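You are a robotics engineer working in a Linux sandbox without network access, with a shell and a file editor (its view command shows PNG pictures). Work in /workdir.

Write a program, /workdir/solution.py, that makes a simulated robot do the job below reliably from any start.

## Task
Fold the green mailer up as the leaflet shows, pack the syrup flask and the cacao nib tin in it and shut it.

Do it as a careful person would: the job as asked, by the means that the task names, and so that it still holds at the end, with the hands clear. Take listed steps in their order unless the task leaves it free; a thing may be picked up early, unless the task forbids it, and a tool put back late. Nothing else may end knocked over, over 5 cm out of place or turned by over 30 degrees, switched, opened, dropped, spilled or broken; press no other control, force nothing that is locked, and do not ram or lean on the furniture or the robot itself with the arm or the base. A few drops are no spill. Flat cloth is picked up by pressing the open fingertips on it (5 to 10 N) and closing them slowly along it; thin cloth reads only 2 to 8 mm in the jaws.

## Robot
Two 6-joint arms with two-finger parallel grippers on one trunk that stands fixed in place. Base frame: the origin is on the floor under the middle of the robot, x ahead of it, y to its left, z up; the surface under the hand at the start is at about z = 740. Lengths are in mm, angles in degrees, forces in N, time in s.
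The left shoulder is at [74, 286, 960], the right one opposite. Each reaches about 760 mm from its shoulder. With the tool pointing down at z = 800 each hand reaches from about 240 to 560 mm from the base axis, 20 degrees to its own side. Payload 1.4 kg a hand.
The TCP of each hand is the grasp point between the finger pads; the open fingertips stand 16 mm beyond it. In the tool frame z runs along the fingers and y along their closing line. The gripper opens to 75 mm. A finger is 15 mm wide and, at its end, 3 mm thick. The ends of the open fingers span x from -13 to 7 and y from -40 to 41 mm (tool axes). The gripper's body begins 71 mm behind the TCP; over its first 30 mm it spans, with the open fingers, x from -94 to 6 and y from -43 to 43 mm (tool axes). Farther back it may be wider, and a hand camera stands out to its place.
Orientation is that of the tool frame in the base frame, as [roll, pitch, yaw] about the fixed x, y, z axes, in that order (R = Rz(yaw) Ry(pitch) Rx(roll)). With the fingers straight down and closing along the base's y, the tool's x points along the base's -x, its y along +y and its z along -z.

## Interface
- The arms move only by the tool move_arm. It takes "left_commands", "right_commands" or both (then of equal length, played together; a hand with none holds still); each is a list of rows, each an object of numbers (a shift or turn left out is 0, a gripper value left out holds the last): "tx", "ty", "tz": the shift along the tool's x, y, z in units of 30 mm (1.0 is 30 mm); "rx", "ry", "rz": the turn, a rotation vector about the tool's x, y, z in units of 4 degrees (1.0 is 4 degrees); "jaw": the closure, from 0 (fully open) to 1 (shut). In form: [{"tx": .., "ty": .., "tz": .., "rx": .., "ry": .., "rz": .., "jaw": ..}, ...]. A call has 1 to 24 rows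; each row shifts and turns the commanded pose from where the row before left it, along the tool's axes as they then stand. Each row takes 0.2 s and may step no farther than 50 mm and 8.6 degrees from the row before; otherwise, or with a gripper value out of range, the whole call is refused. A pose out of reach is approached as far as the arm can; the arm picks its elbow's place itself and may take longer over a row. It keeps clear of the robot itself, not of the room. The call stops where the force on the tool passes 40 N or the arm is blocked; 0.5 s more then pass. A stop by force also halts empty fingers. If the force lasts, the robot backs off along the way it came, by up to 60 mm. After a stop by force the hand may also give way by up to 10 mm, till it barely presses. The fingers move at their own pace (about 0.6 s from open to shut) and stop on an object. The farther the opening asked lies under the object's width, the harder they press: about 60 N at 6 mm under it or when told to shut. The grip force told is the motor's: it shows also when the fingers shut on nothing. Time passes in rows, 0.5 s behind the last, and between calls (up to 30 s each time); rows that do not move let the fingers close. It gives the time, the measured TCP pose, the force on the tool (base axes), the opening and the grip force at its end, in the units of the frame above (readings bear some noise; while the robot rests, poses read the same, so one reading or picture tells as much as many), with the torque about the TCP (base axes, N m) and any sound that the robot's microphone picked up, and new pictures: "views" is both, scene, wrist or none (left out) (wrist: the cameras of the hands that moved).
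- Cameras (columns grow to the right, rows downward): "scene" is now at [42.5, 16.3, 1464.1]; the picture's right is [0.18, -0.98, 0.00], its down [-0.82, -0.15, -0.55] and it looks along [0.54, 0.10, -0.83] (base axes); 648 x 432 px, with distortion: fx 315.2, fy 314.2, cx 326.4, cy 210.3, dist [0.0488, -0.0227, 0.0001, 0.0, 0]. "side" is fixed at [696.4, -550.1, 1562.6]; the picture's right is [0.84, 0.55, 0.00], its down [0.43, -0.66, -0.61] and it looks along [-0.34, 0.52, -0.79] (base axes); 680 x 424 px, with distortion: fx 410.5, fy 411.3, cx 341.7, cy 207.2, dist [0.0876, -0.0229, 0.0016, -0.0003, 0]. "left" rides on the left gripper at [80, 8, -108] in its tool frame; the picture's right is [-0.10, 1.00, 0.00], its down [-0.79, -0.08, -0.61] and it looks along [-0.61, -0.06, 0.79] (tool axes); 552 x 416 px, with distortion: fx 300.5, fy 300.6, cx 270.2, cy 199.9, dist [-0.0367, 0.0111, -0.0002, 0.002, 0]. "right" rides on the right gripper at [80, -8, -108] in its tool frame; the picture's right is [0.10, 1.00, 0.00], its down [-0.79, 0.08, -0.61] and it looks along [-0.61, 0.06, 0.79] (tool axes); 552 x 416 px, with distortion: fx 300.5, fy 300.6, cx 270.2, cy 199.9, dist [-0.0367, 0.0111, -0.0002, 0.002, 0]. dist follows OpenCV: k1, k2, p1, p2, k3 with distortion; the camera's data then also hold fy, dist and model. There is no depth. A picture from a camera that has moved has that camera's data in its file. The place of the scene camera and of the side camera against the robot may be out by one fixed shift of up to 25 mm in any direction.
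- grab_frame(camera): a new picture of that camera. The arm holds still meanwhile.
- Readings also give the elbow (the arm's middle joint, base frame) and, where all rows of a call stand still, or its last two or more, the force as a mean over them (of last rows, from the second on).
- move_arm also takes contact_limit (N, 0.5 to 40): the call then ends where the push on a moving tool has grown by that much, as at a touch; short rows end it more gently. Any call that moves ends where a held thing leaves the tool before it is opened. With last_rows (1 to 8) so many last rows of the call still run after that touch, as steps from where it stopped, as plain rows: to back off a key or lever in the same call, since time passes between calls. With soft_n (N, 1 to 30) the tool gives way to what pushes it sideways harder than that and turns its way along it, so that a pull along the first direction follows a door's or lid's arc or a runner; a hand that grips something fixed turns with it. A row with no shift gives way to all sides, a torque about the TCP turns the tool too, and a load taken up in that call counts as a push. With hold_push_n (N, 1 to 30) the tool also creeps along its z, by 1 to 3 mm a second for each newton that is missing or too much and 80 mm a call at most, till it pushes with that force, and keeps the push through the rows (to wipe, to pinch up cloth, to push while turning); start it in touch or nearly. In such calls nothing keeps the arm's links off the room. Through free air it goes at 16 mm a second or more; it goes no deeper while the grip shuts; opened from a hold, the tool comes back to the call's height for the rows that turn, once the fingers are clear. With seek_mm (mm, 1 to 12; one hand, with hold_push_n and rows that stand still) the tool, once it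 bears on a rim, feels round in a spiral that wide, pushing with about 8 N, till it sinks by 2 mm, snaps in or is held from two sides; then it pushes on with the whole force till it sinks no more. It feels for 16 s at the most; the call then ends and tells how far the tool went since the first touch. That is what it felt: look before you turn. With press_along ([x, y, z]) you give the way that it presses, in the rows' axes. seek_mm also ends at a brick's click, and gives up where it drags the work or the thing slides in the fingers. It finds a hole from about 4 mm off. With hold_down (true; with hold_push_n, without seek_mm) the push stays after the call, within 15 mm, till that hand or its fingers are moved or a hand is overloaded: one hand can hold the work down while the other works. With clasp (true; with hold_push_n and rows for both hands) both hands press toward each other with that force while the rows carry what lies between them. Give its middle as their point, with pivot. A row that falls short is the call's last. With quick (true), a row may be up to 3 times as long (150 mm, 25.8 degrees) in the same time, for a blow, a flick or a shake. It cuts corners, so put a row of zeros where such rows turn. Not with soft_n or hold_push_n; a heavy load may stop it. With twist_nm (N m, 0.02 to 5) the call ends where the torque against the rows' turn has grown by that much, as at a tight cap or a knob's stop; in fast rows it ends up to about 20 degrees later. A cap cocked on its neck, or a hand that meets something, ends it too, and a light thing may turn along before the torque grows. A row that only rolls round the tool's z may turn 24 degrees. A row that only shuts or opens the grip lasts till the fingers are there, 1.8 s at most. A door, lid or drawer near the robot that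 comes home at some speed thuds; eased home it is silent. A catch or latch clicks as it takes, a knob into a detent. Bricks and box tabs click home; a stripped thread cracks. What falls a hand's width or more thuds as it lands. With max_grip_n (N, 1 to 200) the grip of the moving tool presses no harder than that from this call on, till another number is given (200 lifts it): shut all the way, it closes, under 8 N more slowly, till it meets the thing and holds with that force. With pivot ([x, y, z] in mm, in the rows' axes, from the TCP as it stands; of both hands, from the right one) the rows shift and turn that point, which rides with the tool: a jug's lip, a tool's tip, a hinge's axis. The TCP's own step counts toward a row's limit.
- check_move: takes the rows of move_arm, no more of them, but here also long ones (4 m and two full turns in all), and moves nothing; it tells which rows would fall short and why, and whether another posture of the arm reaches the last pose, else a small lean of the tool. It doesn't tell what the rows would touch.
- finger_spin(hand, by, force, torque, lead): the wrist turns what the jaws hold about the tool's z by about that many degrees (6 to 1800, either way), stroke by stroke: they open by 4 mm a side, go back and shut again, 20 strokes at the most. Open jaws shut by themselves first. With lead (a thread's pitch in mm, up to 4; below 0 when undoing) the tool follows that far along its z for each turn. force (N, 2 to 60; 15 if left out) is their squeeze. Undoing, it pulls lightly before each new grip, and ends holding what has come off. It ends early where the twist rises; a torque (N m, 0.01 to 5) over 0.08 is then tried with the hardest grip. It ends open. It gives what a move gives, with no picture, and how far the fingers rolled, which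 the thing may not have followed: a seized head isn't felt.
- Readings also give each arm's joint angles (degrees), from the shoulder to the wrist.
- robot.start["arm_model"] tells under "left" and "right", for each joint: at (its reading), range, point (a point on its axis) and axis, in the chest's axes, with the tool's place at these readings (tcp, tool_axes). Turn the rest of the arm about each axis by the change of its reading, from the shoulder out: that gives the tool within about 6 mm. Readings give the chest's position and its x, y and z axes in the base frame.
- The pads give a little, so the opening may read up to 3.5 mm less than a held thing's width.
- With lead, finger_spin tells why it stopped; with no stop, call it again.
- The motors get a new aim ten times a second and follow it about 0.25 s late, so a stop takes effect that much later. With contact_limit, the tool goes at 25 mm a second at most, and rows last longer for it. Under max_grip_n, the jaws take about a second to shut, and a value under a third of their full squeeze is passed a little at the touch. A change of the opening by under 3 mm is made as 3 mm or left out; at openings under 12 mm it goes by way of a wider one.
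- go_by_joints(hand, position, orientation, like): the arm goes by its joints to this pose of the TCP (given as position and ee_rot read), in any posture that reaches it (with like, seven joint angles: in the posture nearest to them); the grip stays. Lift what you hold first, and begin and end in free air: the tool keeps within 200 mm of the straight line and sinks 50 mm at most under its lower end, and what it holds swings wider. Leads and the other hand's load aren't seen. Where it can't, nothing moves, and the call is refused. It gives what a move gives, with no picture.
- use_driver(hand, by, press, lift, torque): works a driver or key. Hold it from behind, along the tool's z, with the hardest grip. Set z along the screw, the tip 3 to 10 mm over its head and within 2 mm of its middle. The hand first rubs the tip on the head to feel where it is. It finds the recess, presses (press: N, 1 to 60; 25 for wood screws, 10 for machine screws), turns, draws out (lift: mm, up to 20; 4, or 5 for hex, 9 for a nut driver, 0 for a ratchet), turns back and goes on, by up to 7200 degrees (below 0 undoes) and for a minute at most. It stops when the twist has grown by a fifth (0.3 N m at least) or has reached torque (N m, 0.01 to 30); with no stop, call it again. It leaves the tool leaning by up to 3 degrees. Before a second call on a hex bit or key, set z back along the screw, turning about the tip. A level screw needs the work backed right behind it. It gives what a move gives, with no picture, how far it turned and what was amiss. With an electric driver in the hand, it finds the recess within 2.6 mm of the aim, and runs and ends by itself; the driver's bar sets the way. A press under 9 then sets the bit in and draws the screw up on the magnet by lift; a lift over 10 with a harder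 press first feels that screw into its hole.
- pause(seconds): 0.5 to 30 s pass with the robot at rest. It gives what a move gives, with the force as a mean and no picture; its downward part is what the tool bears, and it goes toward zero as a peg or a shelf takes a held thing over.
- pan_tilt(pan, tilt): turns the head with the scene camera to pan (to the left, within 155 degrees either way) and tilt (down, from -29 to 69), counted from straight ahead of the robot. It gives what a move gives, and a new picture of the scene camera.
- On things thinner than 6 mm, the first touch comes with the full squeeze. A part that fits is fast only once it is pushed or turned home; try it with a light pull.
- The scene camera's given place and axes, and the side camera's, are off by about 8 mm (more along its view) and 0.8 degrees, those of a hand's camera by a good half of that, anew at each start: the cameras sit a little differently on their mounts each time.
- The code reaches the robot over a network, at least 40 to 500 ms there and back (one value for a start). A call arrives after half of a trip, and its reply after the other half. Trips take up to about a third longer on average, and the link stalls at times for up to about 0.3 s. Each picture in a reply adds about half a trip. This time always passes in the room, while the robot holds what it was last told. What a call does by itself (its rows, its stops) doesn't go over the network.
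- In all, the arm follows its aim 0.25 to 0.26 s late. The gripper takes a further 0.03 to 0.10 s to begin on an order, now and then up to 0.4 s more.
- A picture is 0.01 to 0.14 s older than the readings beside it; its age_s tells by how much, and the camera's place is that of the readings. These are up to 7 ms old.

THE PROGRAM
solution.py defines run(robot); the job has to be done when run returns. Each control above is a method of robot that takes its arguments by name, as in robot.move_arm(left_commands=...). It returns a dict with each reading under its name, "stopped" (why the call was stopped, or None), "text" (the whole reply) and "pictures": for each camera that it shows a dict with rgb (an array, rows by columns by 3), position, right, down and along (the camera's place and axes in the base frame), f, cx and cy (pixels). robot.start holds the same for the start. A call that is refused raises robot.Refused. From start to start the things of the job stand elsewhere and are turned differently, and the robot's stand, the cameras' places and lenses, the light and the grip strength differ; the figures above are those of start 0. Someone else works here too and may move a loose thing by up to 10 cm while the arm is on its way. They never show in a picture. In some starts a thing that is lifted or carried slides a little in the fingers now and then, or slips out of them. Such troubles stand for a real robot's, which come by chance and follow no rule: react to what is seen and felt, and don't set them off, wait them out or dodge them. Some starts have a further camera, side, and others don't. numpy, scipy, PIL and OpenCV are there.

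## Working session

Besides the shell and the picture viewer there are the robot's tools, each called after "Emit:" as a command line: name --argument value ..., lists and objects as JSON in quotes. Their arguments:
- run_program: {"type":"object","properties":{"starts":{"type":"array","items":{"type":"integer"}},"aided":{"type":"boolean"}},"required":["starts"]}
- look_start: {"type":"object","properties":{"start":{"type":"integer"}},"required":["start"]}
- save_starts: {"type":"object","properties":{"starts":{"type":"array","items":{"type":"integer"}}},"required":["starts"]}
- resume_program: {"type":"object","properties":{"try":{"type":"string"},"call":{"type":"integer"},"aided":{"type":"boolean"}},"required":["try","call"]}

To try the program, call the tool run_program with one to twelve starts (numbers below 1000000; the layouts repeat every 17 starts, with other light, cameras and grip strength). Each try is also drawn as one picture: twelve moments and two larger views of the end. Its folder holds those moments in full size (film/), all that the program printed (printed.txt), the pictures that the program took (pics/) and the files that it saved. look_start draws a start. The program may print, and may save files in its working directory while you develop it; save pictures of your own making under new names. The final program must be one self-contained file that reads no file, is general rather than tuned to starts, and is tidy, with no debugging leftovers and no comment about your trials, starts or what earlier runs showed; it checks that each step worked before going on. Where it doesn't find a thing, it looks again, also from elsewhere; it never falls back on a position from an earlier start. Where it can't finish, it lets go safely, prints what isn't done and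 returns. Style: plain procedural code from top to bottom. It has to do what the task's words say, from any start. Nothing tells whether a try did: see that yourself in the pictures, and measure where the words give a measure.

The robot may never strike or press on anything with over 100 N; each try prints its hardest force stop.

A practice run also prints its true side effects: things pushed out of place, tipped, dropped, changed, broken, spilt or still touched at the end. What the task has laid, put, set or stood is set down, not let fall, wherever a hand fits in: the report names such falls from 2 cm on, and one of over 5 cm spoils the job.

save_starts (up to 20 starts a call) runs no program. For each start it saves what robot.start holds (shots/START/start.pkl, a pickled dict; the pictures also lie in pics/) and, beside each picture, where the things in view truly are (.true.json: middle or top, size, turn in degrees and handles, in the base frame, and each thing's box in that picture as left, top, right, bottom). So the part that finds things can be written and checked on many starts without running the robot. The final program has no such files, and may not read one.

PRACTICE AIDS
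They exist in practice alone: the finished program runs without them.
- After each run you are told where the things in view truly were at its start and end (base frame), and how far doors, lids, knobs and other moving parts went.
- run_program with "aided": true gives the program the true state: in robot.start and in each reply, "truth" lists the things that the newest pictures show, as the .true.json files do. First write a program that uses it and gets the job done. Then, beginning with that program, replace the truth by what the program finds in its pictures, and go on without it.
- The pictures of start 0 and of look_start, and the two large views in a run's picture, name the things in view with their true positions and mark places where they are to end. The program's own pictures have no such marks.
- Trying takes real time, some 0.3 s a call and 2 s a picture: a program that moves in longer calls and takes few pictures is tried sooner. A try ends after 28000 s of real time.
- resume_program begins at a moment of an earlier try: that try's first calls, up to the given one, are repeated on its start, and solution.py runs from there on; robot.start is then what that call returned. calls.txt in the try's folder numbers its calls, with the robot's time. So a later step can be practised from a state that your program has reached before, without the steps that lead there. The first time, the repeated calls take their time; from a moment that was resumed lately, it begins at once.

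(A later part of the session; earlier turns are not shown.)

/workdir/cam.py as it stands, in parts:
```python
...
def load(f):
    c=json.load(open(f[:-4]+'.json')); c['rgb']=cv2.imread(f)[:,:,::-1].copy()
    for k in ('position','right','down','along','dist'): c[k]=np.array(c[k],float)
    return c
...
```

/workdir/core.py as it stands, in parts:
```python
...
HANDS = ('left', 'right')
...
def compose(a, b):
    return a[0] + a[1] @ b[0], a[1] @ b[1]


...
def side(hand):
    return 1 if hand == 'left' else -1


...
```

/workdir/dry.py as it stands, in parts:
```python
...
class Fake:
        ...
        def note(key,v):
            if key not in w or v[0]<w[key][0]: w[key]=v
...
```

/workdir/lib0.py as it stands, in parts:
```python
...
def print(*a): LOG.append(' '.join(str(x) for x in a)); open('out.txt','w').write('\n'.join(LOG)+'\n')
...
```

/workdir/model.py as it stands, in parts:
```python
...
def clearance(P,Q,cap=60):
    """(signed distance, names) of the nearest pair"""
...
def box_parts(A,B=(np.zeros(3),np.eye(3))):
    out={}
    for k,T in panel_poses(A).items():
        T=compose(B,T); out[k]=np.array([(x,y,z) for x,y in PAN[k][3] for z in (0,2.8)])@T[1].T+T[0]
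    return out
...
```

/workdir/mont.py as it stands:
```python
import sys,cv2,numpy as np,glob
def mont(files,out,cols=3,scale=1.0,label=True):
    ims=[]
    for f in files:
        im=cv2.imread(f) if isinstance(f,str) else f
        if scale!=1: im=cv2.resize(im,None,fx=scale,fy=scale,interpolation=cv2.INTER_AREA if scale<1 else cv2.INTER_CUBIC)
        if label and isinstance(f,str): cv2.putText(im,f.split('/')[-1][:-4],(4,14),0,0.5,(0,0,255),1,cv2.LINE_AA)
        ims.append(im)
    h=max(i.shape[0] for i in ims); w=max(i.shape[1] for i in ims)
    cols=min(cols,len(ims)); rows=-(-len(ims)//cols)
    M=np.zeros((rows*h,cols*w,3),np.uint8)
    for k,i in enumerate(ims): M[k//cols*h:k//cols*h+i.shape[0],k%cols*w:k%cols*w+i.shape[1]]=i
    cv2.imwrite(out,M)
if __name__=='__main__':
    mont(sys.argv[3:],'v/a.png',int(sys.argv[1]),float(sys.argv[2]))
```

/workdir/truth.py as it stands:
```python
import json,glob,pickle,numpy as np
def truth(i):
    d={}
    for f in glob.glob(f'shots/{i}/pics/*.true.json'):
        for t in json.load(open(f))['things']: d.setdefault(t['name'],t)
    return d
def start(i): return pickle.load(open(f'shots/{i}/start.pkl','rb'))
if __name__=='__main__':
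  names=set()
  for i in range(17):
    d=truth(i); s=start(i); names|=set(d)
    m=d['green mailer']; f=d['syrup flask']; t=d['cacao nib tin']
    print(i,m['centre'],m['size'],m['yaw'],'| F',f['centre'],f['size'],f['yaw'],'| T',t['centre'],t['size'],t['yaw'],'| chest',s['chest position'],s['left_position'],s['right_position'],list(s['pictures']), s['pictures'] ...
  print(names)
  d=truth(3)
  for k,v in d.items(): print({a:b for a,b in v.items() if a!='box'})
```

```bash
cd /workdir && cat core.py box.py
```

```text
from collections import namedtuple

import cv2
import numpy as np
from scipy.optimize import least_squares
from scipy.spatial.transform import Rotation

HANDS = ('left', 'right')
TABLE = 740.0
CARD = 2.8
S = {}


# ---------------------------------------------------------------- geometry

def vec(*a):
    return np.array(a, float)


def norm(v):
    return float(np.linalg.norm(v))


def unit(v):
    return np.asarray(v, float) / norm(v)


def rv(v):
    return cv2.Rodrigues(np.radians(np.asarray(v, float)))[0]


def rlog(R):
    return Rotation.from_matrix(R).as_rotvec(degrees=True)


def rot(axis, angle):
    a = np.radians(np.asarray(angle, float))
    i, j = (axis + 1) % 3, (axis + 2) % 3
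    R = np.zeros(a.shape + (3, 3))
    R[..., axis, axis] = 1
    R[..., i, i] = R[..., j, j] = np.cos(a)
    R[..., j, i] = np.sin(a)
    R[..., i, j] = -np.sin(a)
    return R


def frame(z, x):
    z = unit(z)
    x = unit(np.asarray(x, float) - z * (z @ x))
    return np.column_stack([x, np.cross(z, x), z])


def compose(a, b):
    return a[0] + a[1] @ b[0], a[1] @ b[1]


def invert(a):
    return -a[1].T @ a[0], a[1].T


def blend(a, b, f):
    return a[0] + (b[0] - a[0]) * f, a[1] @ rv(rlog(a[1].T @ b[1]) * f)


# ---------------------------------------------------------------- arms

DOWN = frame([0, 0, -1], vec(-1, 0, 0))
TIP = vec(44, 0, 182.3)
LIMITS = np.array([[-148, 173], [-88, 118], [2, 175], [-88, 88], [2, 178], [-118, 118]], float)
STIFFNESS = vec(80, 80, 80, 10, 10, 10)
# place and turn of a working point of the hand, the force that it exerts, and that point from the fingertips
Spot = namedtuple('Spot', 'p R push point')
# joint offsets, sag per N m, shift of the arm's foot, shift and turn of its camera
ARM_MEAN = vec(0, 0, 0, 0, 0, 0, 0, .05, .3, .7, .5, 0, 0, 0, 0, 0, 0, 0, 0, 0, 0)
ARM_SPREAD = vec(1, 1, 2, 3, 3, 3, .01, .15, .3, .8, .8, .01, 7, 4, 3, 5, 5, 5, .4, .4, .4)


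def side(hand):
    return 1 if hand == 'left' else -1


def chain(hand, q):
    """Fingertip poses, joint places and joint axes for rows of joint angles."""
    s = side(hand)
    q = np.atleast_2d(q)
    links = [[60, 300 * s, 960], [20, 0, 0], [0, 0, 264], [-60, 0, 245], [0, 0, -74], [0, 0, 0]]
    signs = vec(-s, 1, 1, 1, s, s)
    angles = (q - [0, 0, 0, 180, 90, 0]) * signs
    p, R, places, axes = np.zeros((len(q), 3)), np.tile(np.eye(3), (len(q), 1, 1)), [], []
    for k, axis in enumerate((2, 1, 1, 1, 0, 2)):
        p = p + R @ vec(*links[k])
        R = R @ rot(axis, angles[:, k])
        places.append(p)
        axes.append(R[:, :, axis] * signs[k])
    R = R @ DOWN
    return p + R @ TIP, R, np.stack(places, 1), np.stack(axes, 1)


def ik(hand, pose):
    """Joint angles for a fingertip pose, and their margin to the limits."""
    s = side(hand)
    w = pose[0] - pose[1] @ TIP - [60, s * 300, 960]
    heading = np.degrees(np.arctan2(w[1], w[0]))
    M = rot(2, -heading) @ pose[1] @ DOWN.T
    pitch = np.arctan2(M[0, 2], M[2, 2])
    swing = np.degrees(np.arcsin(np.clip(-M[1, 2], -1, 1)))
    roll = np.degrees(np.arctan2(M[1, 0], M[1, 1]))
    r, z = np.hypot(w[0], w[1]) - 20 + 74 * np.sin(pitch), w[2] + 74 * np.cos(pitch)
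    fore, d = np.hypot(60, 245), np.hypot(r, z)
    bend = np.arccos(np.clip((d * d - 264 ** 2 - fore ** 2) / (528 * fore), -1, 1))
    upper = np.degrees(np.arctan2(r, z) - np.arctan2(fore * np.sin(bend), 264 + fore * np.cos(bend)))
    elbow = np.degrees(bend + np.arctan2(60, 245))
    q = vec(-s * heading, upper, elbow, np.degrees(pitch) + 180 - upper - elbow, 90 + s * swing, s * roll)
    return q, min((q - LIMITS[:, 0]).min(), (LIMITS[:, 1] - q).min(), (264 + fore - d) / 2)


def true_poses(hand, q, x):
    """Where the fingertips really are at the joint readings q, given the arm's errors x."""
    _, R, O, A = chain(hand, q)
    load = np.zeros((len(O), 6))
    masses = [(1.2, (O[:, 1] + O[:, 2]) / 2, 2), (1.0, (O[:, 2] + O[:, 3]) / 2, 3),
              (.45, .3 * O[:, 3] + .7 * O[:, 4], 4), (1.1, O[:, 4] + R @ vec(5, 0, 55), 6)]
    for mass, place, k in masses:
        load[:, :k] += (np.cross(place[:, None] - O, [0, 0, -.00981 * mass]) * A).sum(-1)[:, :k]
    p, R, _, _ = chain(hand, q + x[:6] + x[6:12] * load)
    return p + x[12:15], R


def corrected(hand, pose, bend=0):
    """The true pose at a pose as read; bend is a further turn of the joints."""
    q = ik(hand, pose)[0]
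    p0, R0, _, _ = chain(hand, q)
    p, R = true_poses(hand, q + bend, S['arm'][hand])
    return pose[0] + p[0] - p0[0], R[0] @ R0[0].T @ pose[1]


def commanded(hand, spot):
    """What to command so that the soft arm gets to the spot and pushes there as the spot says."""
    pose = spot.p - spot.R @ spot.point, spot.R
    guess = pose[0], rv(rlog(pose[1]))
    for _ in range(4):
        p, R = corrected(hand, guess)
        guess = guess[0] + pose[0] - p, guess[1] @ rv(rlog(R.T @ pose[1]))
    q = ik(hand, guess)[0]
    p0, R0, O, A = chain(hand, q)
    torque = (np.cross(spot.p - O[0], spot.push) * A[0]).sum(1) / 1000
    p, R, _, _ = chain(hand, q + torque * (np.degrees(1 / STIFFNESS) + S['arm'][hand][6:12]))
    return guess[0] + p[0] - p0[0], R[0] @ R0[0].T @ guess[1]


def reading(hand, reply=None):
    reply = reply or S['reply']
    R = Rotation.from_euler('xyz', reply[hand + '_ee_rot'], degrees=True).as_matrix()
    return vec(*reply[hand + '_position']) + 16 * R[:, 2], R


def tip(hand):
    """The true pose of the fingertips, with what the load bends beyond the motors."""
    pose = reading(hand)
    torque = STIFFNESS * np.radians(ik(hand, pose)[0] - ik(hand, S['command'][hand])[0])
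    return corrected(hand, pose, torque * S['arm'][hand][6:12])


def here(hand):
    """The spot where the hand's working point is."""
    p, R = tip(hand)
    point = S['aim'][hand].point
    return Spot(p + R @ point, R, np.zeros(3), point)


def force(hand):
    return vec(*S['reply'][hand + '_ft_force'])


def rest_at_reading(hand):
    S['command'][hand] = reading(hand)
    S['aim'][hand] = here(hand)


def begin(robot):
    S.update(robot=robot, reply=robot.start, arm={h: ARM_MEAN.copy() for h in HANDS}, command={})
    S['aim'] = {h: Spot(None, None, None, np.zeros(3)) for h in HANDS}
    for h in HANDS:
        rest_at_reading(h)


def between(a, b, f):
    return Spot(*blend(a, b, f), a.push + (b.push - a.push) * f, a.point + (b.point - a.point) * f)


def rows_for(hand, spots):
    rows, (p, R) = [], S['command'][hand]
    for spot in spots:
        q, Q = commanded(hand, spot)
        step = np.r_[R.T @ (q - 16 * Q[:, 2] - p + 16 * R[:, 2]) / 30, rlog(R.T @ Q) / 4]
        rows.append(dict(zip(('tx', 'ty', 'tz', 'rx', 'ry', 'rz'), step.tolist())))
        p, R = q, Q
    return rows, (p, R)


def move(step=35.0, gap=None, rest=0, **options):
    """Take one hand or both through lists of spots, in step; False if the call ended early."""
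    paths = {h: options.pop(h) for h in HANDS if h in options}
    paths = {h: [S['aim'][h]] + (path if isinstance(path, list) else [path]) for h, path in paths.items()}
    legs = max(len(path) for path in paths.values())
    spots = {h: [] for h in paths}
    for k in range(1, legs):
        ends = {h: (path + path[-1:] * legs)[k - 1:k + 1] for h, path in paths.items()}
        n = 1
        for h, (a, b) in ends.items():
            c, d = commanded(h, a), commanded(h, b)
            n = max(n, norm(b.p - a.p) / step, norm(d[0] - c[0]) / max(step, 15), norm(rlog(c[1].T @ d[1])) / 7)
        for h, (a, b) in ends.items():
            spots[h] += [between(a, b, f) for f in np.linspace(0, 1, int(np.ceil(n)) + 1)[1:]]
    spots = {h: path + path[-1:] * rest for h, path in spots.items()}
    count = max(len(path) for path in spots.values())
    for first in range(0, count, 24):
        arguments = {k: v for k, v in options.items() if k != 'views' or first + 24 >= count}
        for h, path in spots.items():
            rows, S['command'][h] = rows_for(h, path[first:first + 24])
            opening = gap.get(h) if isinstance(gap, dict) else gap
            if opening is not None:
                rows[0]['jaw'] = float(np.clip(1 - opening / 75, 0, 1))
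            arguments[h + '_commands'], S['aim'][h] = rows, path[first:first + 24][-1]
        S['reply'] = reply = S['robot'].move_arm(**arguments)
        if reply['stopped'] or 'as far as the arm can' in reply['text']:
            for h in paths:
                rest_at_reading(h)
            return False
    return True


# ---------------------------------------------------------------- cameras

def camera_pose(picture):
    u, _, v = np.linalg.svd(np.column_stack([picture['right'], picture['down'], picture['along']]))
    return vec(*picture['position']), u @ v


def project(picture, pose, points):
    Y = (np.asarray(points, float) - pose[0]) @ pose[1]
    z = np.maximum(Y[..., 2], 5)
    x, y = Y[..., 0] / z, Y[..., 1] / z
    k1, k2, p1, p2, k3 = picture.get('dist', np.zeros(5))
    r = np.minimum(x * x + y * y, 2.5)
    g = 1 + r * (k1 + r * (k2 + r * k3))
    return np.stack([picture['f'] * (x * g + 2 * p1 * x * y + p2 * (r + 2 * x * x)) + picture['cx'],
                     picture.get('fy', picture['f']) * (y * g + p1 * (r + 2 * y * y) + 2 * p2 * x * y)
                     + picture['cy']], -1)


def sample(image, uv):
    return cv2.remap(image, np.float32(uv[..., 0]), np.float32(uv[..., 1]), cv2.INTER_LINEAR)


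def mount(hand, x):
    p, R = S['mount'][hand]
    return p + x[15:18], rv(x[18:21]) @ R


HALF = np.array([(0, -114.6), (7, -117.5), (10, -124.6), (93, -124.6), (93, -122.5), (120, -121), (143, -108),
                 (143, -62), (140, -58.8), (93, -58.8), (93, -57.2), (163.5, -57.2), (163.5, -53.2), (235.7, -50.8),
                 (235.7, 50.8), (163.5, 53.2), (163.5, 57.2), (93, 57.2), (93, 58.8), (140, 58.8), (143, 62),
                 (143, 108), (120, 121), (93, 122.5), (83, 127), (100, 131.7), (112.5, 138.3), (125, 148.7),
                 (135, 161), (142.5, 174), (142.5, 207.5), (83, 229), (83, 236), (77.7, 236), (77.7, 279),
                 (75.5, 288), (69, 295), (60, 297.3), (0, 297.3)], float)
OUTLINE = np.vstack([HALF, HALF[-2:0:-1] * [-1, 1]])


def rim(polygon, step=4.0):
    """Points along an anticlockwise polygon, and their outward normals."""
    points, normals = [], []
    for a, b in zip(polygon, np.roll(polygon, -1, 0)):
        n = int(norm(b - a) / step)
        for k in range(n):
            points.append([*(a + (b - a) * (k + .5) / n), 0])
            normals.append(unit([b[1] - a[1], a[0] - b[0], 0]))
    return np.array(points), np.array(normals)


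def fit_flat(picture, pose, search=10):
    """The camera's pose against the flat blank, from the blank's outline, with its information matrix."""
    p, R = pose
    image = cv2.GaussianBlur(picture['rgb'].astype(np.float32), (0, 0), .7)
    red = image[..., 0].copy()
    green = np.float32((image[..., 1] > 1.15 * red) & (image[..., 1] > 40))
    bright = np.float32((red > 100) & (image[..., 1] < 1.1 * red))
    edge, N = rim(OUTLINE)
    soft = cv2.GaussianBlur(green - bright, (0, 0), 3)
    turns = [R @ rv([a, b, 0]) for a in range(-search, search + 1) for b in range(-search, search + 1)]
    scores = [sample(soft, project(picture, (p, Q), np.stack([edge - 4 * N, edge + 4 * N]))) for Q in turns]
    R = turns[np.argmax([np.maximum(v[0], 0) @ np.maximum(-v[1], 0) for v in scores])]
    for reach in (14, 9, 5, 3, 3):
        P = edge + np.outer(((p - edge) * N).sum(1) < 0, [0, 0, CARD])
        uv = project(picture, (p, R), P)
        n = (project(picture, (p, R), P + np.cross([0, 0, 1], N)) - uv)[:, ::-1] * [1, -1]
        n *= (np.sign(((project(picture, (p, R), P + N) - uv) * n).sum(1)) / (np.hypot(*n.T) + 1e-9))[:, None]
        s = np.arange(-reach - 4, reach + 4.1, .5)
        lines = uv[:, None] + s[None, :, None] * n[:, None]
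        values = sample(red, lines)
        slope = values[:, 9:-7] - values[:, 7:-9]
        good = slope * (sample(green, lines)[:, :-16] > .9) * (sample(bright, lines)[:, 16:] > .9)
        i = np.arange(len(P))
        k = np.clip(np.argmax(good * np.exp(-(s[8:-8] / reach) ** 2 / 2), 1), 1, good.shape[1] - 2)
        ok = (good[i, k] > 12) & ((P - p) @ R[:, 2] > 30)
        if ok.sum() < 40:
            return None
        bend = np.minimum(slope[i, k - 1] - 2 * slope[i, k] + slope[i, k + 1], -1e-3)
        offset = s[8:-8][k] + .5 * np.clip(.5 * (slope[i, k - 1] - slope[i, k + 1]) / bend, -1, 1)
        found = uv + offset[:, None] * n

        def misses(x):
            d = project(picture, (p + x[:3], rv(x[3:]) @ R), P[ok]) - found[ok]
            return np.r_[(d * n[ok]).sum(1), x[:3] / 20, x[3:] / 5]

        fit = least_squares(misses, np.zeros(6), loss='cauchy', f_scale=reach / 4)
        p, R = p + fit.x[:3], rv(fit.x[3:]) @ R
    if np.median(abs(fit.fun)) > .7:
        return None
    spread = 2 * np.linalg.inv(fit.jac.T @ fit.jac) + np.diag([.5] * 3 + [.1] * 3) ** 2
    return dict(pose=(p, R), count=int(ok.sum()), weight=np.linalg.cholesky(np.linalg.inv(spread)).T)


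def fingertips(hand, reply):
    """Pairs of (point in the fingertip frame, its pixel) for the finger ends in a wrist picture."""
    picture, gap = reply['pictures'][hand], reply[hand + '_opening']
    pairs = []
    for y in ((-gap / 2 - 1, gap / 2 + 1) if gap > 20 else (0,)):
        point = vec(5.5, y, 0)
        u, v = np.int32(project(picture, S['mount'][hand], point)) - [45, 35]
        patch = cv2.GaussianBlur(picture['rgb'][v:v + 80, u:u + 90, 1].astype(np.float32), (0, 0), .6)
        patch = cv2.resize(patch, None, fx=4, fy=4, interpolation=cv2.INTER_CUBIC)
        dark = np.percentile(patch[-40:], 12)
        level = (dark + np.percentile(patch[:60], 40)) / 2
        for _ in range(2):
            count, labels, stats, _ = cv2.connectedComponentsWithStats(np.uint8(patch < level))
            rooted = [k for k in range(1, count) if stats[k, 1] + stats[k, 3] == len(patch) and stats[k, 1] > 24]
            if not rooted:
                break
            k = max(rooted, key=lambda j: stats[j, 4])
            top = stats[k, 1]
            columns = np.nonzero(labels[top:top + 10] == k)[1]
            above = patch[top - 20:top - 8, int(columns.mean())].mean()
            level = (patch[top + 10:top + 24, int(columns.mean())].mean() + above) / 2
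        else:
            if np.ptp(columns) < 56 and above > 1.4 * dark:
                pairs.append((point, vec(u + (columns.mean() + .5) / 4 - .5, v + top / 4 - .5)))
    return pairs


def box_frame(x):
    return vec(x[0], x[1], TABLE), rot(2, x[2])


def calibrate(views, tips, lenses, guess, spread):
    """Fit both arms' errors and the blank's place to wrist views of the blank and of the fingertips."""
    def unpack(y):
        arms = {h: ARM_MEAN + ARM_SPREAD * y[3 + 21 * k:24 + 21 * k] for k, h in enumerate(HANDS)}
        return guess + spread * y[:3], arms

    def misses(y):
        place, arms = unpack(y)
        out = []
        for h in HANDS:
            m = mount(h, arms[h])
            out += [(project(lenses[h], m, point) - pixel) / .7 for point, pixel in tips[h]]
            if views[h]:
                for view, *pose in zip(views[h], *true_poses(h, np.array([v['q'] for v in views[h]]), arms[h])):
                    p, R = compose(invert(box_frame(place)), compose(pose, m))
                    turn = np.degrees(cv2.Rodrigues(R @ view['pose'][1].T)[0][:, 0])
                    out.append(view['weight'] @ np.r_[p - view['pose'][0], turn])
        r = np.concatenate(out)
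        return np.r_[y, r / (1 + r * r / 4) ** .25]

    fit = least_squares(misses, np.zeros(45))
    S['place'], S['arm'] = unpack(fit.x)
    return float(np.sqrt(np.mean(fit.fun[45:] ** 2)))


# ---------------------------------------------------------------- the mailer

# each panel's parent, a point of its crease and the way it extends from there, in the flat blank
CREASES = {'fw': ('base', (0, -56.5), (0, -1)), 'bw': ('base', (0, 56.5), (0, 1)),
           'l': ('bw', (0, 125.6), (0, 1)), 'tf': ('l', (0, 235.3), (0, 1))}
for letter, sign in (('r', 1), ('l', -1)):
    for name, parent, x in (('ow', 'base', 93.2), ('wt', letter + 'ow', 162.3), ('iw', letter + 'wt', 169),
                            ('fe', 'fw', 90), ('be', 'bw', 90), ('lw', 'l', 82)):
        CREASES[letter + name] = parent, (sign * x, 0), (sign, 0)


def panel(name, folds):
    """The pose that takes the flat blank to where this panel is, given the angles of the creases."""
    if name == 'base':
        return np.zeros(3), np.eye(3)
    parent, point, way = CREASES[name]
    point, R = vec(*point, CARD / 2), rv(np.cross([*way, 0], [0, 0, 1]) * folds.get(name, 0))
    return compose(panel(parent, folds), (point - R @ point, R))


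def on(name, folds, point):
    p, R = panel(name, folds)
    return p + R @ vec(*point)
```

```bash
cd /workdir && cat dev.py e4.py mk.sh last.sh && cat dry.py model.py
```

```text
import pickle,time
T0=time.time()
np.set_printoptions(precision=1, suppress=True, linewidth=200)
LOG=[]
def log(*a):
    LOG.append(' '.join(str(x) for x in a)); open('out.txt','w').write('\n'.join(LOG)+'\n')
def local(pose): return compose(invert(box_frame(S['place'])),pose)
def ori(h,yaw=0,out=0,back=0):
    s=side(h); return rv([back,-s*out,0])@rot(2,90-s*yaw)@DOWN
def at(p,R,push=(0,0,0),point=(0,0,0)):
    B=box_frame(S['place']); return Spot(B[0]+B[1]@vec(*p),B[1]@R,B[1]@vec(*push),vec(*point))
def show(tag,*hands):
    r=S['reply']
    extra=[l for l in r['text'].split('\n') if not l.startswith(('t:','left_','right_','chest','head','left joints','right joints'))]
    log(tag,'t',r['t'],*[f"| {h[0]} {local(here(h))[0]} lag {local(S['aim'][h])[0]-local(here(h))[0]} F {box_frame(S['place'])[1].T@force(h)} o {r[h+'_opening']:.0f}" for h in hands],'|',angles(),*[e[-110:] for e in extra])
def angles():
    T=S['reply'].get('truth',[]); o=[]
    for t in T:
        if 'now' in t and abs(t['now'])>1.5: o.append(''.join(w[0] for w in t['name'].split()[2:])+'=%.0f'%t['now'])
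    for t in T:
        if t['name']=='green mailer': o.append('box(%d,%d,%d,%d,t%d)'%(*t['centre'],t['yaw'],t['tilt']))
    return ' '.join(sorted(o))
def ang(n):
    for t in S['reply'].get('truth',[]):
        if 'now' in t and ''.join(w[0] for w in t['name'].split()[2:])==n: return t['now']
def snap(*cams):
    for c in cams:
        r=S['robot'].grab_frame(camera=c); S['reply']={**S['reply'],**{k:r[k] for k in ('truth','pictures') if k in r}}
def plain(x):
    if isinstance(x,np.ndarray): return np.round(x,6).tolist()
    if isinstance(x,dict): return {k:plain(v) for k,v in x.items()}
    if isinstance(x,(list,tuple)): return [plain(v) for v in x]
    if isinstance(x,np.generic): return x.item()
    return x
def mark(name):
    open(name+'.state','w').write(repr(plain({k:S[k] for k in ('arm','place','command','aim','mount') if k in S}))); log('MARK',name,'t',S['reply']['t'],'calls',len(REC))
REC=[]
class Spy:
    def __init__(s,r): s.r=r; s.start=r.start
    def __getattr__(s,n):
        f=getattr(s.r,n)
        def g(**k):
            o=f(**k)
            REC.append((n,{a:b for a,b in k.items() if 'commands' not in a},dict(S['command']),{a:b for a,b in o.items() if a!='pictures'}))
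            pickle.dump(REC,open('rec.pkl','wb'))
            return o
        return g
def restore(robot,st):
    begin(Spy(robot)); S['arm']={h:np.array(v) for h,v in st['arm'].items()}; S['place']=np.array(st['place'])
    P=lambda v:(np.array(v[0]),Rotation.from_matrix(v[1]).as_matrix())
    S['command']={h:P(v) for h,v in st['command'].items()}
    if 'mount' in st: S['mount']={h:P(v) for h,v in st['mount'].items()}
    for h in HANDS:
        S['aim'][h]=Spot(*P(st['aim'][h]),np.array(st['aim'][h][2]),np.array(st['aim'][h][3])) if 'aim' in st else Spot(*corrected(h,S['command'][h]),np.zeros(3),np.zeros(3))
def truth_place(r):
    d={t['name']:t for t in r['truth']}; P=lambda n:np.array(d['green mailer '+n]['centre'][:2])
    v=sum(P('right '+n)-P('left '+n) for n in('inner wall','wall top','outer wall','front ear','back ear') if 'green mailer right '+n in d and 'green mailer left '+n in d)
    return vec(*d['green mailer']['centre'][:2],np.degrees(np.arctan2(v[1],v[0])))
def park(h): return Spot(vec(280,330*side(h),940),DOWN,np.zeros(3),np.zeros(3))
class Stop(Exception): pass
def go(tag=None,**k):
    hands=[h for h in HANDS if h in k]; ok=move(**k)
    if tag or not ok: show(tag or 'FAIL',*hands)
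    if not ok: raise Stop
def run(robot):
    try: main(robot)
    except Stop: log('stopped')
def A(*n): return [ang(k) for k in n]
def dry(): return globals().get('DRY')
def true_place(guess):
    if dry(): S['place']=np.array(guess,float)
    else: snap('scene'); S['place']=truth_place(S['reply'])
def edge_pose(h,e,lean,gap,yaw=-15,back=10):
    R=ori(h,yaw,lean,back); off=vec(7,gap/2,0)
    if R[2,1]>0: off[1]*=-1
    s=-side(h)
    def P(d,z,N=0,T=0): return at((e[0]-s*d,e[1],z),R,(-s*N,0,T),off)
    return P
def ratchet(h,e,lean,gap,N,names,lift=12,**k):
    P=edge_pose(h,e,lean,gap,**k); log('RATCHET',lean,gap,N)
    go('down',step=20,gap=gap,**{h:[P(-7,14),P(-7,0,0,-2.5)]}); z0=local(here(h))[0][2]
    go('edge',step=4,**{h:[P(0,z0,2,-2.5),P(0,z0,N+.5,-2.5)]}); log('    ',A(*names))
    go('up',step=4,**{h:[P(0,z0,N,0),P(.3,z0+lift,N,1)]}); log('    ',A(*names))
    go('off',step=12,**{h:[P(0,z0+lift,0,0),P(-14,z0+lift+4)]}); log('    ',A(*names))
def scoop(h,e,lean,gap,names,**k):
    P=edge_pose(h,e,lean,gap,**k); log('SCOOP',lean,gap)
    go('down',step=20,gap=gap,**{h:[P(-8,14),P(-8,0,0,-3)]}); z0=local(here(h))[0][2]; log('    ',A(*names))
    go('edge',step=4,**{h:[P(0,z0,2.5,-3),P(4,z0,4,-3)]}); log('    ',A(*names))
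    go('up',step=4,**{h:[P(4,z0,4,0),P(4,z0+10,3,1)]}); log('    ',A(*names))
    return P,z0
def wing(theta,depth,lean=50,gap=40,load=1):
    f=min(1,theta/22)*load; F=dict(bw=theta,l=12*f,rlw=16*f); S['fold']=F
    E=on('rlw',F,(142.5,192,0)); a=np.radians(min(theta+12*f,100)); r=vec(0,np.cos(a),np.sin(a))
    t=unit([-np.sin(np.radians(lean)),.15,-np.cos(np.radians(lean))]); R=frame(t,-r); c=unit(np.cross(r,t))
    n=panel('l',F)[1][:,2]
    return at(E,R,3*f*n+[-2*max(0,1-theta/60),0,0],(0,-np.sign(R[:,1]@c)*gap/2,-depth))
def main(robot):
    restore(robot,ST); snap('scene'); p0=S['place'].copy()
    Rl=ori('left',90,20,0); H=lambda x,y,z,F=(0,0,0): at((x,y,z),Rl,F)
    go(left=H(0,10,50),gap=66)
    go('press',left=[H(0,10,7),H(0,10,5,(0,0,-8))],step=20)
    go('drag',left=[H(55,-72,5,(2,-2.5,-8))],step=12)
    go('lift',left=[H(55,-72,5),H(55,-72,25)])
    true_place(p0+[-72,-55,0])
    n=('bw','l','rlw'); e=(142.5,192)
    go(left=H(20,5,20),right=edge_pose('right',e,12,40)(-10,60),gap=dict(right=40))
    go('hold',left=[H(20,5,7),H(20,5,5,(1,0,-15))],step=20); mark('held')
    for k,lean in enumerate((35,25,18)):
        ratchet('right',e,12,40,3.5,n,9)
        P,z0=scoop('right',e,lean,40,n)
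        if ang('rlw')>2: break
        go('off',step=12,right=[P(0,z0+12,0,0),P(-14,z0+16)])
    else: return
    S['moving']=1
    go('in',step=8,right=[wing(5,6,42),wing(9,14),wing(14,22)]); log('    ',A(*n))
    for th in ((20,30,45),(60,75,90),(100,112)):
        go(str(th[-1]),step=20,right=[wing(a,22) for a in th]); log('    ',A(*n))
    snap('side'); mark('over')
    go('back',step=20,right=[wing(100,22,load=.5),wing(82,22,load=0)]); log('    ',A(*n))
    S['reply']=robot.pause(seconds=3); show('wait'); log('    ',A(*n)); snap('scene'); mark('backup')
#!/bin/bash
# mk.sh exp.py [statefile]
( cat core.py; [ -f box.py ] && cat box.py; cat dev.py; [ -n "$2" ] && echo "ST=$(cat $2)"; cat $1 ) > solution.py
python3 -m py_compile solution.py
#!/bin/bash
d=$(ls -d runs/*/ | tail -1); echo $d; cut -c1-${1:-220} ${d}out.txt
"""python3 dry.py [frames]: run solution.py against a kinematic stand-in and report clearances"""
import sys,os,numpy as np,cv2,pickle
import model
from model import *
from mont import mont
G={'__name__':'dry'}; src=open('solution.py').read(); os.makedirs('drydir',exist_ok=True); st0=pickle.load(open('shots/1/start.pkl','rb')); os.chdir('drydir')
exec(compile(src,'solution.py','exec'),G); SS=G['S']; G['DRY']=True
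want=[int(a) for a in sys.argv[1].split(',')] if len(sys.argv)>1 and sys.argv[1] else []
pend={}; gaps={h:0 for h in HANDS}; now={}; cmd={}; frames=[]; N=[0]
rf=G['rows_for']
def rows_for(h,spots): pend[h]=spots; return rf(h,spots)
G['rows_for']=rows_for; G['show']=lambda tag,*h: print('    ^',tag); G['log']=lambda *a: print('   ',*a); G['ang']=lambda n: SS.get('fold',{}).get(n,45); G['snap']=lambda *a:None
class Fake:
    start=st0; t=0
    def reply(s):
        r=dict(st0,stopped=None,text='',t=round(s.t,1))
        for h in now:
            p,R=G['commanded'](h,now[h]._replace(push=np.zeros(3))); r[h+'_position']=list(p-16*R[:,2]); r[h+'_ee_rot']=list(Rotation.from_matrix(R).as_euler('xyz',degrees=True)); r[h+'_opening']=gaps[h]; r[h+'_ft_force']=list(-now[h].push)
        return r
    def pause(s,**k): s.t+=k['seconds']; return s.reply()
    def __getattr__(s,n): return lambda **k: s.reply()
    def move_arm(s,**k):
        hs=[h for h in HANDS if h+'_commands' in k]; n=len(k[hs[0]+'_commands']); s.t+=.2*n+.8; N[0]+=1
        for h in HANDS: now.setdefault(h,SS['aim'][h])
        for h in hs:
            for r in k[h+'_commands']:
                assert np.hypot(np.hypot(r['tx'],r['ty']),r['tz'])*30<=50 and np.hypot(np.hypot(r['rx'],r['ry']),r['rz'])*4<=8.6,r
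                if 'jaw' in r: gaps[h]=75*(1-r['jaw'])
        w={}; B=G['box_frame'](SS['place']); A1=SS.get('fold',{}); A0=SS.get('fold0',A1)
        def note(key,v):
            if key not in w or v[0]<w[key][0]: w[key]=v
        for i in sorted(set(range(n-1,-1,-1 if n<8 else -2))):
            for h in hs: now[h]=pend[h][i]
            act={h:arm_parts(h,(now[h].p-now[h].R@now[h].point,now[h].R),gaps[h]) for h in HANDS}
            cp={h:G['commanded'](h,now[h]) for h in HANDS}; com={h:arm_parts(h,cp[h],gaps[h]) for h in HANDS}
            box=box_parts(A1,B)
            note('hands',clearance(act['left'],act['right'],40)+(i,)); note('cmd',clearance(com['left'],com['right'],30)+(i,))
            for h in hs:
                q,m=ik(h,cp[h]); note('ik',(round(m),h[0],np.int32(q),i))
                note('plate',clearance({k:v for k,v in com[h].items() if k not in('upper',)},{'':PLATE},40)+(h[0],i))
                big={k:v for k,v in act[h].items() if not k.endswith('.0')}
                note('table',min((round(v[:,2].min()-740,1),k,h[0],i) for k,v in big.items()))
                if i==n-1 or not SS.get('moving'): note('box',clearance(big,box,15)+(h[0],i))
        lim=dict(hands=40,cmd=30,ik=12,plate=40,table=8,box=15)
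        print(N[0],'t%.0f'%s.t,''.join(h[0] for h in hs),n,*['| %s %s'%(k,' '.join(str(x) for x in v)) for k,v in w.items() if v[0]<lim[k]])
        if N[0] in want:
            g=[(act['left'],(200,140,90)),(act['right'],(90,140,220)),(box,(90,190,90)),({'':PLATE},(120,120,120))]; L=B[0]+[0,0,70]
            for e in ((-700,0,330),(-80,-750,200),(-60,0,900)):
                im=render(g[:3] if e[0]<-500 else g,L+e,L,(440,360),750); cv2.putText(im,str(N[0]),(4,16),0,.6,(0,0,0)); frames.append(im)
        return s.reply()
G['run'](Fake()); os.chdir('..')
if frames: mont(frames,'v/a.png',3)
"""offline geometry: convex pieces of hands, arms, box; distances; rendering"""
import numpy as np, cv2, itertools
from scipy.spatial import ConvexHull
from core import *
def cuboid(x,y,z): return np.array(list(itertools.product(x,y,z)),float)
def cyl(a,b,r,n=10):
    a,b=np.array(a,float),np.array(b,float); d=unit(b-a); F=frame(d,vec(1,.3,.2) if abs(d[0])<.8 else vec(0,1,.2))
    c=[r*(np.cos(t)*F[:,0]+np.sin(t)*F[:,1]) for t in np.arange(n)*2*np.pi/n]
    return np.vstack([a+c,b+c])
SECT=[(0,-5,3),(20,-23,5.5),(35,-37,10),(55,-62,19),(70,-90,27),(84,-92,27)]
def hand_parts(h,gap):
    P={}
    for s in (1,-1):
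        for k in range(len(SECT)-1):
            P['f%+d.%d'%(s,k)]=np.vstack([cuboid((x,6),(s*gap/2,s*(gap/2+t)),(-d,)) for d,x,t in SECT[k:k+2]])
    P['body']=cuboid((-94,6),(-48,48),(-84,-117))
    P['motor']=cyl((-44,0,-117),(-44,0,-182),31)
    y=8*side(h)
    P['cam']=cuboid((-14,14),(-14,14),(-14,14))@rot(1,-38).T+[86,y,-134]
    P['rod']=cyl((-20,y*.3,-150),(80,y,-140),6,6)
    return P
def arm_parts(h,pose,gap):
    out={k:v@pose[1].T+pose[0] for k,v in hand_parts(h,gap).items()}
    q=ik(h,pose)[0]; p,R,O,A=chain(h,q); O=O[0]; A=A[0]
    out['j5']=cyl(O[4]-A[4]*side(h)*32,O[4]+A[4]*side(h)*88,31); out['l45b']=cyl(O[3],O[4]+A[4]*side(h)*60,30)
    out['j4']=cyl(O[3]-A[3]*38,O[3]+A[3]*38,33)
    out['l45']=cyl(O[3],O[4],30)
    d=unit(O[3]-O[2]); n=np.cross(A[2],d)
    e=O[2]+ (O[3]-O[2]) - 245*unit(rv(A[2]*13.76)@d)
    out['fore']=cyl(e+40*unit(O[3]-e),O[3],32)
    out['elbow']=cyl(O[2]-A[2]*50,O[2]+A[2]*50,45)
    out['upper']=cyl(O[1],O[2],38)
    return out
PLATE=cuboid((-200,160),(-420,420),(853,893))
def gjk(A,B):
    """distance between convex hulls of point sets (0 if they overlap)"""
    from scipy.optimize import nnls
    v=A.mean(0)-B.mean(0); W=[]
    for it in range(40):
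        w=A[np.argmin(A@v)]-B[np.argmax(B@v)]
        if W and v@v-v@w<1e-3*np.sqrt(v@v)+1e-9: break
        W.append(w); M=np.array(W).T
        lam=nnls(np.vstack([M,np.full(len(W),1e4)]),np.r_[0,0,0,1e4])[0]; lam/=lam.sum()
        v=M@lam; W=[x for x,l in zip(W,lam) if l>1e-9]
        if v@v<1e-3: return 0.
    return norm(v)
def depth(A,B):
    D=(A[:,None]-B[None]).reshape(-1,3)
    try: return float(ConvexHull(D).equations[:,3].max())
    except Exception: return 0.
def clearance(P,Q,cap=60):
    """(signed distance, names) of the nearest pair"""
    cs=lambda D:[(k,v,v.mean(0),np.linalg.norm(v-v.mean(0),axis=1).max()) for k,v in D.items()]
    pairs=sorted([(norm(c-d)-r-s,k,l,v,w) for k,v,c,r in cs(P) for l,w,d,s in cs(Q)],key=lambda t:t[0])
    best=(cap,'','')
    for lb,k,l,v,w in pairs:
        if lb>max(best[0],0): break
        g=gjk(v,w)
        if g==0: g=depth(v,w)
        if g<best[0]: best=(round(g,1),k,l)
    return best
# panels: parent, hinge point, outward direction, polygon (flat coordinates)
PAN={'base':(None,None,None,[(-93.2,-56.5),(93.2,-56.5),(93.2,56.5),(-93.2,56.5)]),
 'fw':('base',(0,-56.5),(0,-1),[(-90,-124.6),(90,-124.6),(90,-56.5),(-90,-56.5)]),
 'bw':('base',(0,56.5),(0,1),[(-90,56.5),(90,56.5),(90,125.6),(-90,125.6)]),
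 'l':('bw',(0,125.6),(0,1),[(-83,125.6),(83,125.6),(83,235.3),(-83,235.3)]),
 'tf':('l',(0,235.3),(0,1),[(-77.7,235.3),(77.7,235.3),(77.7,279),(75.5,288),(69,295),(60,297.3),(-60,297.3),(-69,295),(-75.5,288),(-77.7,279)])}
for n,s in (('r',1),('l',-1)):
    m=lambda L:[(s*x,y) for x,y in L]
    PAN[n+'ow']=('base',(s*93.2,0),(s,0),m([(93.2,-57.2),(162.3,-57.2),(162.3,57.2),(93.2,57.2)]))
    PAN[n+'wt']=(n+'ow',(s*162.3,0),(s,0),m([(162.3,-53.2),(169,-53.2),(169,53.2),(162.3,53.2)]))
    PAN[n+'iw']=(n+'wt',(s*169,0),(s,0),m([(169,-53.2),(235.7,-50.8),(235.7,50.8),(169,53.2)]))
    PAN[n+'fe']=('fw',(s*90,0),(s,0),m([(90,-122.5),(120,-121),(143,-108),(143,-62),(140,-58.8),(90,-58.8)]))
    PAN[n+'be']=('bw',(s*90,0),(s,0),m([(90,122.5),(120,121),(143,108),(143,62),(140,58.8),(90,58.8)]))
    PAN[n+'lw']=('l',(s*82,0),(s,0),m([(82,127),(100,131.7),(112.5,138.3),(125,148.7),(135,161),(142.5,174),(142.5,207.5),(82,229)]))
def panel_poses(A):
    T={}
    for k,(par,c,u,poly) in PAN.items():
        if par is None: T[k]=(np.zeros(3),np.eye(3)); continue
        c=vec(*c,1.4); R=rv(np.cross(vec(*u,0),[0,0,1])*A.get(k,0)); T[k]=compose(T[par],(c-R@c,R))
    return T
def box_parts(A,B=(np.zeros(3),np.eye(3))):
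    out={}
    for k,T in panel_poses(A).items():
        T=compose(B,T); out[k]=np.array([(x,y,z) for x,y in PAN[k][3] for z in (0,2.8)])@T[1].T+T[0]
    return out
def render(groups,eye,look,size=(520,420),f=900,base=None,proj=None):
    """groups: list of (dict of point sets, colour); z-buffered"""
    eye=np.array(eye,float); z=unit(np.array(look,float)-eye); x=unit(np.cross(z,[0,1e-3,1])); R=np.column_stack([x,np.cross(z,x),z])
    img=np.full((size[1],size[0],3),235,np.uint8); zb=np.zeros(size[::-1])
    for D,col in groups:
        for P in D.values():
            H=ConvexHull(P); Y=(P-eye)@R
            if Y[:,2].min()<20: continue
            uv=Y[:,:2]/Y[:,2:]*f+np.array(size)/2
            for s,e in zip(H.simplices,H.equations):
                if e[:3]@eye+e[3]<=0: continue
                a,b=np.clip(uv[s].min(0).astype(int),0,size),np.clip(uv[s].max(0).astype(int)+2,0,size)
                if (b<=a).any(): continue
                m=np.zeros((b-a)[::-1],np.uint8); cv2.fillConvexPoly(m,np.int32((uv[s]-a)*16),1,8,4)
                v,u=np.nonzero(m); u=u+a[0]; v=v+a[1]
                d=np.c_[(u-size[0]/2)/f,(v-size[1]/2)/f,np.ones(len(u))]@(R.T@e[:3])/-(e[:3]@eye+e[3]); d=np.clip(d,1/Y[s,2].max(),1/Y[s,2].min())
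                ok=d>zb[v,u]; zb[v[ok],u[ok]]=d[ok]
                img[v[ok],u[ok]]=np.array(col)*(.55+.45*(e[:3]@unit([-.4,.3,.85])))
    return img
def wire(img,pic,cam,D,col,k=1):
    for P in D.values():
        if ((P-cam[0])@cam[1][:,2]).min()<20: continue
        uv=project(pic,cam,P); cv2.polylines(img,[cv2.convexHull(np.int32((uv+.5)*k))],True,col,1,cv2.LINE_AA)
```

```bash
cd /workdir && ls start0/pics runs/023_start1 runs/023_start1/* | head -60; python3 -c "
import json,glob
for f in sorted(glob.glob('shots/1/pics/*scene*.true.json')):
    d=json.load(open(f))
    for t in (d if isinstance(d,list) else d.get('things',d)): print(t)
" | cut -c1-330
```

```text
runs/023_start1/calls.txt
runs/023_start1/film.png
runs/023_start1/out.txt
runs/023_start1/printed.txt
runs/023_start1/rec.pkl
runs/023_start1/solution.py

runs/023_start1:
calls.txt
film
film.png
out.txt
pics
printed.txt
rec.pkl
solution.py

runs/023_start1/film:
00_40s.png
01_44s.png
02_50s.png
03_55s.png
04_62s.png
05_67s.png
06_67s.png
07_72s.png
08_74s.png
09_79s.png
10_81s.png
11_85s.png

runs/023_start1/pics:
025_scene.json
025_scene.png
046_right.json
046_right.png
047_scene.json
047_scene.png
053_scene.json
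053_scene.png

start0/pics:
000_left.json
000_left.png
000_right.json
000_right.png
000_scene.json
000_scene.png
000_side.json
000_side.png
{'name': 'green mailer', 'centre': [377.0, 31.0, 741.0], 'size': [186.0, 113.0, 3.0], 'yaw': -87.0, 'tilt': 0, 'foot_top_z': [740.0, 743.0], 'box': [282, 183, 358, 228]}
{'name': 'syrup flask', 'centre': [363.0, 335.0, 751.0], 'size': [108.0, 52.0, 22.0], 'yaw': 62.0, 'tilt': 0, 'foot_top_z': [740.0, 762.0], 'box': [174, 195, 219, 227]}
{'name': 'green mailer inside', 'top': [381.0, 31.0, 743.0], 'size': [142.0, 86.0], 'yaw': -87.0}
{'name': 'cacao nib tin', 'centre': [369.0, -333.0, 750.0], 'size': [80.0, 52.0, 20.0], 'yaw': 85.0, 'tilt': 0, 'foot_top_z': [740.0, 760.0], 'box': [448, 193, 486, 216]}
{'name': 'green mailer left outer wall', 'centre': [370.0, 159.0, 741.0], 'moves': 'turns', 'axis': [1.0, 0.06, 0.0], 'pivot': [372.0, 124.0, 741.0], 'now': -0.0, 'shut_open': [90.0, 0.0], 'box': [252, 187, 282, 231]}
{'name': 'green mailer left wall top', 'centre': [368.0, 197.0, 741.0], 'moves': 'turns', 'axis': [1.0, 0.06, 0.0], 'pivot': [368.0, 193.0, 741.0], 'now': 0.0, 'shut_open': [90.0, 0.0], 'box': [250, 190, 254, 229]}
{'name': 'green mailer right front ear', 'centre': [294.0, -89.0, 741.0], 'handles': [[299.0, -108.0, 741.0]], 'moves': 'turns', 'axis': [-1.0, -0.06, 0.0], 'pivot': [290.0, -64.0, 741.0], 'now': -0.0, 'shut_open': [90.0, 0.0], 'box': [357, 223, 381, 249]}
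{'name': 'green mailer left inner wall', 'centre': [366.0, 234.0, 741.0], 'handles': [[364.0, 260.0, 741.0]], 'moves': 'turns', 'axis': [1.0, 0.06, 0.0], 'pivot': [368.0, 200.0, 741.0], 'now': 0.0, 'shut_open': [90.0, 0.0], 'box': [221, 190, 252, 230]}
{'name': 'green mailer right outer wall', 'centre': [384.0, -97.0, 741.0], 'moves': 'turns', 'axis': [-1.0, -0.06, 0.0], 'pivot': [382.0, -62.0, 741.0], 'now': -0.0, 'shut_open': [90.0, 0.0], 'box': [353, 181, 387, 223]}
{'name': 'green mailer right wall top', 'centre': [386.0, -134.0, 741.0], 'moves': 'turns', 'axis': [-1.0, -0.06, 0.0], 'pivot': [386.0, -131.0, 741.0], 'now': 0.0, 'shut_open': [90.0, 0.0], 'box': [380, 183, 389, 221]}
{'name': 'green mailer left front ear', 'centre': [281.0, 141.0, 741.0], 'handles': [[284.0, 161.0, 741.0]], 'moves': 'turns', 'axis': [1.0, 0.06, 0.0], 'pivot': [281.0, 116.0, 741.0], 'now': -0.0, 'shut_open': [90.0, 0.0], 'box': [260, 229, 283, 254]}
{'name': 'green mailer right inner wall', 'centre': [388.0, -172.0, 741.0], 'handles': [[390.0, -198.0, 741.0]], 'moves': 'turns', 'axis': [-1.0, -0.06, 0.0], 'pivot': [386.0, -138.0, 741.0], 'now': 0.0, 'shut_open': [90.0, 0.0], 'box': [382, 182, 416, 220]}
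{'name': 'green mailer left back ear', 'centre': [460.0, 151.0, 741.0], 'handles': [[455.0, 170.0, 741.0]], 'moves': 'turns', 'axis': [1.0, 0.06, 0.0], 'pivot': [464.0, 126.0, 741.0], 'now': 0.0, 'shut_open': [90.0, 0.0], 'box': [262, 166, 283, 188]}
{'name': 'green mailer front wall', 'centre': [287.0, 26.0, 741.0], 'moves': 'turns', 'axis': [-0.06, 1.0, 0.0], 'pivot': [321.0, 28.0, 741.0], 'now': 0.0, 'shut_open': [90.0, 0.0], 'box': [283, 223, 361, 255]}
{'name': 'green mailer right back ear', 'centre': [473.0, -79.0, 741.0], 'handles': [[470.0, -98.0, 741.0]], 'moves': 'turns', 'axis': [-1.0, -0.06, 0.0], 'pivot': [474.0, -53.0, 741.0], 'now': 0.0, 'shut_open': [90.0, 0.0], 'box': [350, 162, 369, 183]}
{'name': 'green mailer back wall', 'centre': [468.0, 36.0, 741.0], 'moves': 'turns', 'axis': [0.06, -1.0, 0.0], 'pivot': [434.0, 34.0, 741.0], 'now': -0.0, 'shut_open': [90.0, 0.0], 'box': [282, 161, 352, 188]}
```

View /workdir/start0/pics/000_side.png

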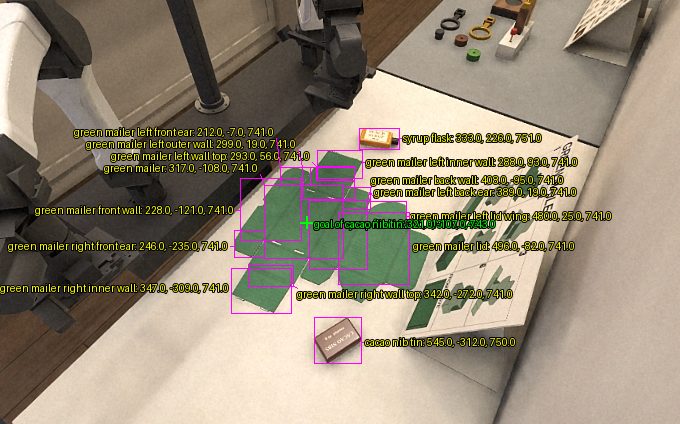

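```bash
cd /workdir && python3 - <<'E'
s=open('dry.py').read()
s=s.replace("""                if i==n-1 or not SS.get('moving'): note('box',clearance(big,box,15)+(h[0],i))
""","""            for h in HANDS:
                big={k:v for k,v in act[h].items() if not k.endswith('.0')}
                if i==n-1 or not SS.get('moving'): note('box'+h[0],clearance(big,box,15)+(i,))
""").replace("box=15)","boxl=15,boxr=15)").replace("box=box_parts(A1,B)","box=box_parts(A1,compose(B,SS.get('tilt',(np.zeros(3),np.eye(3)))))")
open('dry.py','w').write(s)
E
python3 - <<'E'
from truth import *
import numpy as np
for i in range(17):
    d={t['name']:t for t in truth(i)} if isinstance(truth(i),list) else truth(i)
    g=lambda n:(d[n]['centre'][:2],d[n]['yaw']) if n in d else None
    print(i,g('green mailer'),g('syrup flask'),g('cacao nib tin'))
E
```

```text
0 ([317.0, -108.0], -82.0) ([333.0, 226.0], 20.0) ([545.0, -312.0], -115.0)
1 ([377.0, 31.0], -87.0) ([363.0, 335.0], 62.0) ([369.0, -333.0], 85.0)
2 ([287.0, 2.0], -89.0) ([522.0, 306.0], 67.0) ([456.0, -232.0], -27.0)
3 ([391.0, 127.0], -64.0) ([421.0, 501.0], 136.0) ([582.0, -126.0], 146.0)
4 ([297.0, 15.0], -111.0) ([303.0, 419.0], -60.0) ([442.0, -244.0], 65.0)
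5 ([353.0, 101.0], -117.0) ([548.0, 334.0], 128.0) ([501.0, -212.0], -6.0)
6 ([321.0, -153.0], -79.0) ([413.0, 235.0], -71.0) ([292.0, -533.0], -60.0)
7 ([277.0, -43.0], -84.0) ([414.0, 305.0], 117.0) ([386.0, -382.0], 68.0)
8 ([375.0, 32.0], -60.0) ([312.0, 325.0], 49.0) ([437.0, -292.0], -7.0)
9 ([372.0, 40.0], -87.0) ([417.0, 437.0], -33.0) ([338.0, -378.0], -93.0)
10 ([376.0, -27.0], -122.0) ([402.0, 324.0], -4.0) ([541.0, -316.0], -157.0)
11 ([455.0, -57.0], -110.0) ([457.0, 288.0], 9.0) ([624.0, -358.0], -148.0)
12 ([361.0, 14.0], -73.0) ([465.0, 357.0], 25.0) ([449.0, -325.0], 157.0)
13 ([423.0, 70.0], -70.0) ([560.0, 445.0], 65.0) ([539.0, -237.0], 50.0)
14 ([329.0, -63.0], -109.0) ([365.0, 256.0], -16.0) ([299.0, -372.0], -102.0)
15 ([365.0, 48.0], -111.0) ([509.0, 366.0], -3.0) ([536.0, -238.0], 80.0)
16 ([284.0, -37.0], -105.0) ([445.0, 237.0], 8.0) ([347.0, -378.0], 17.0)
```

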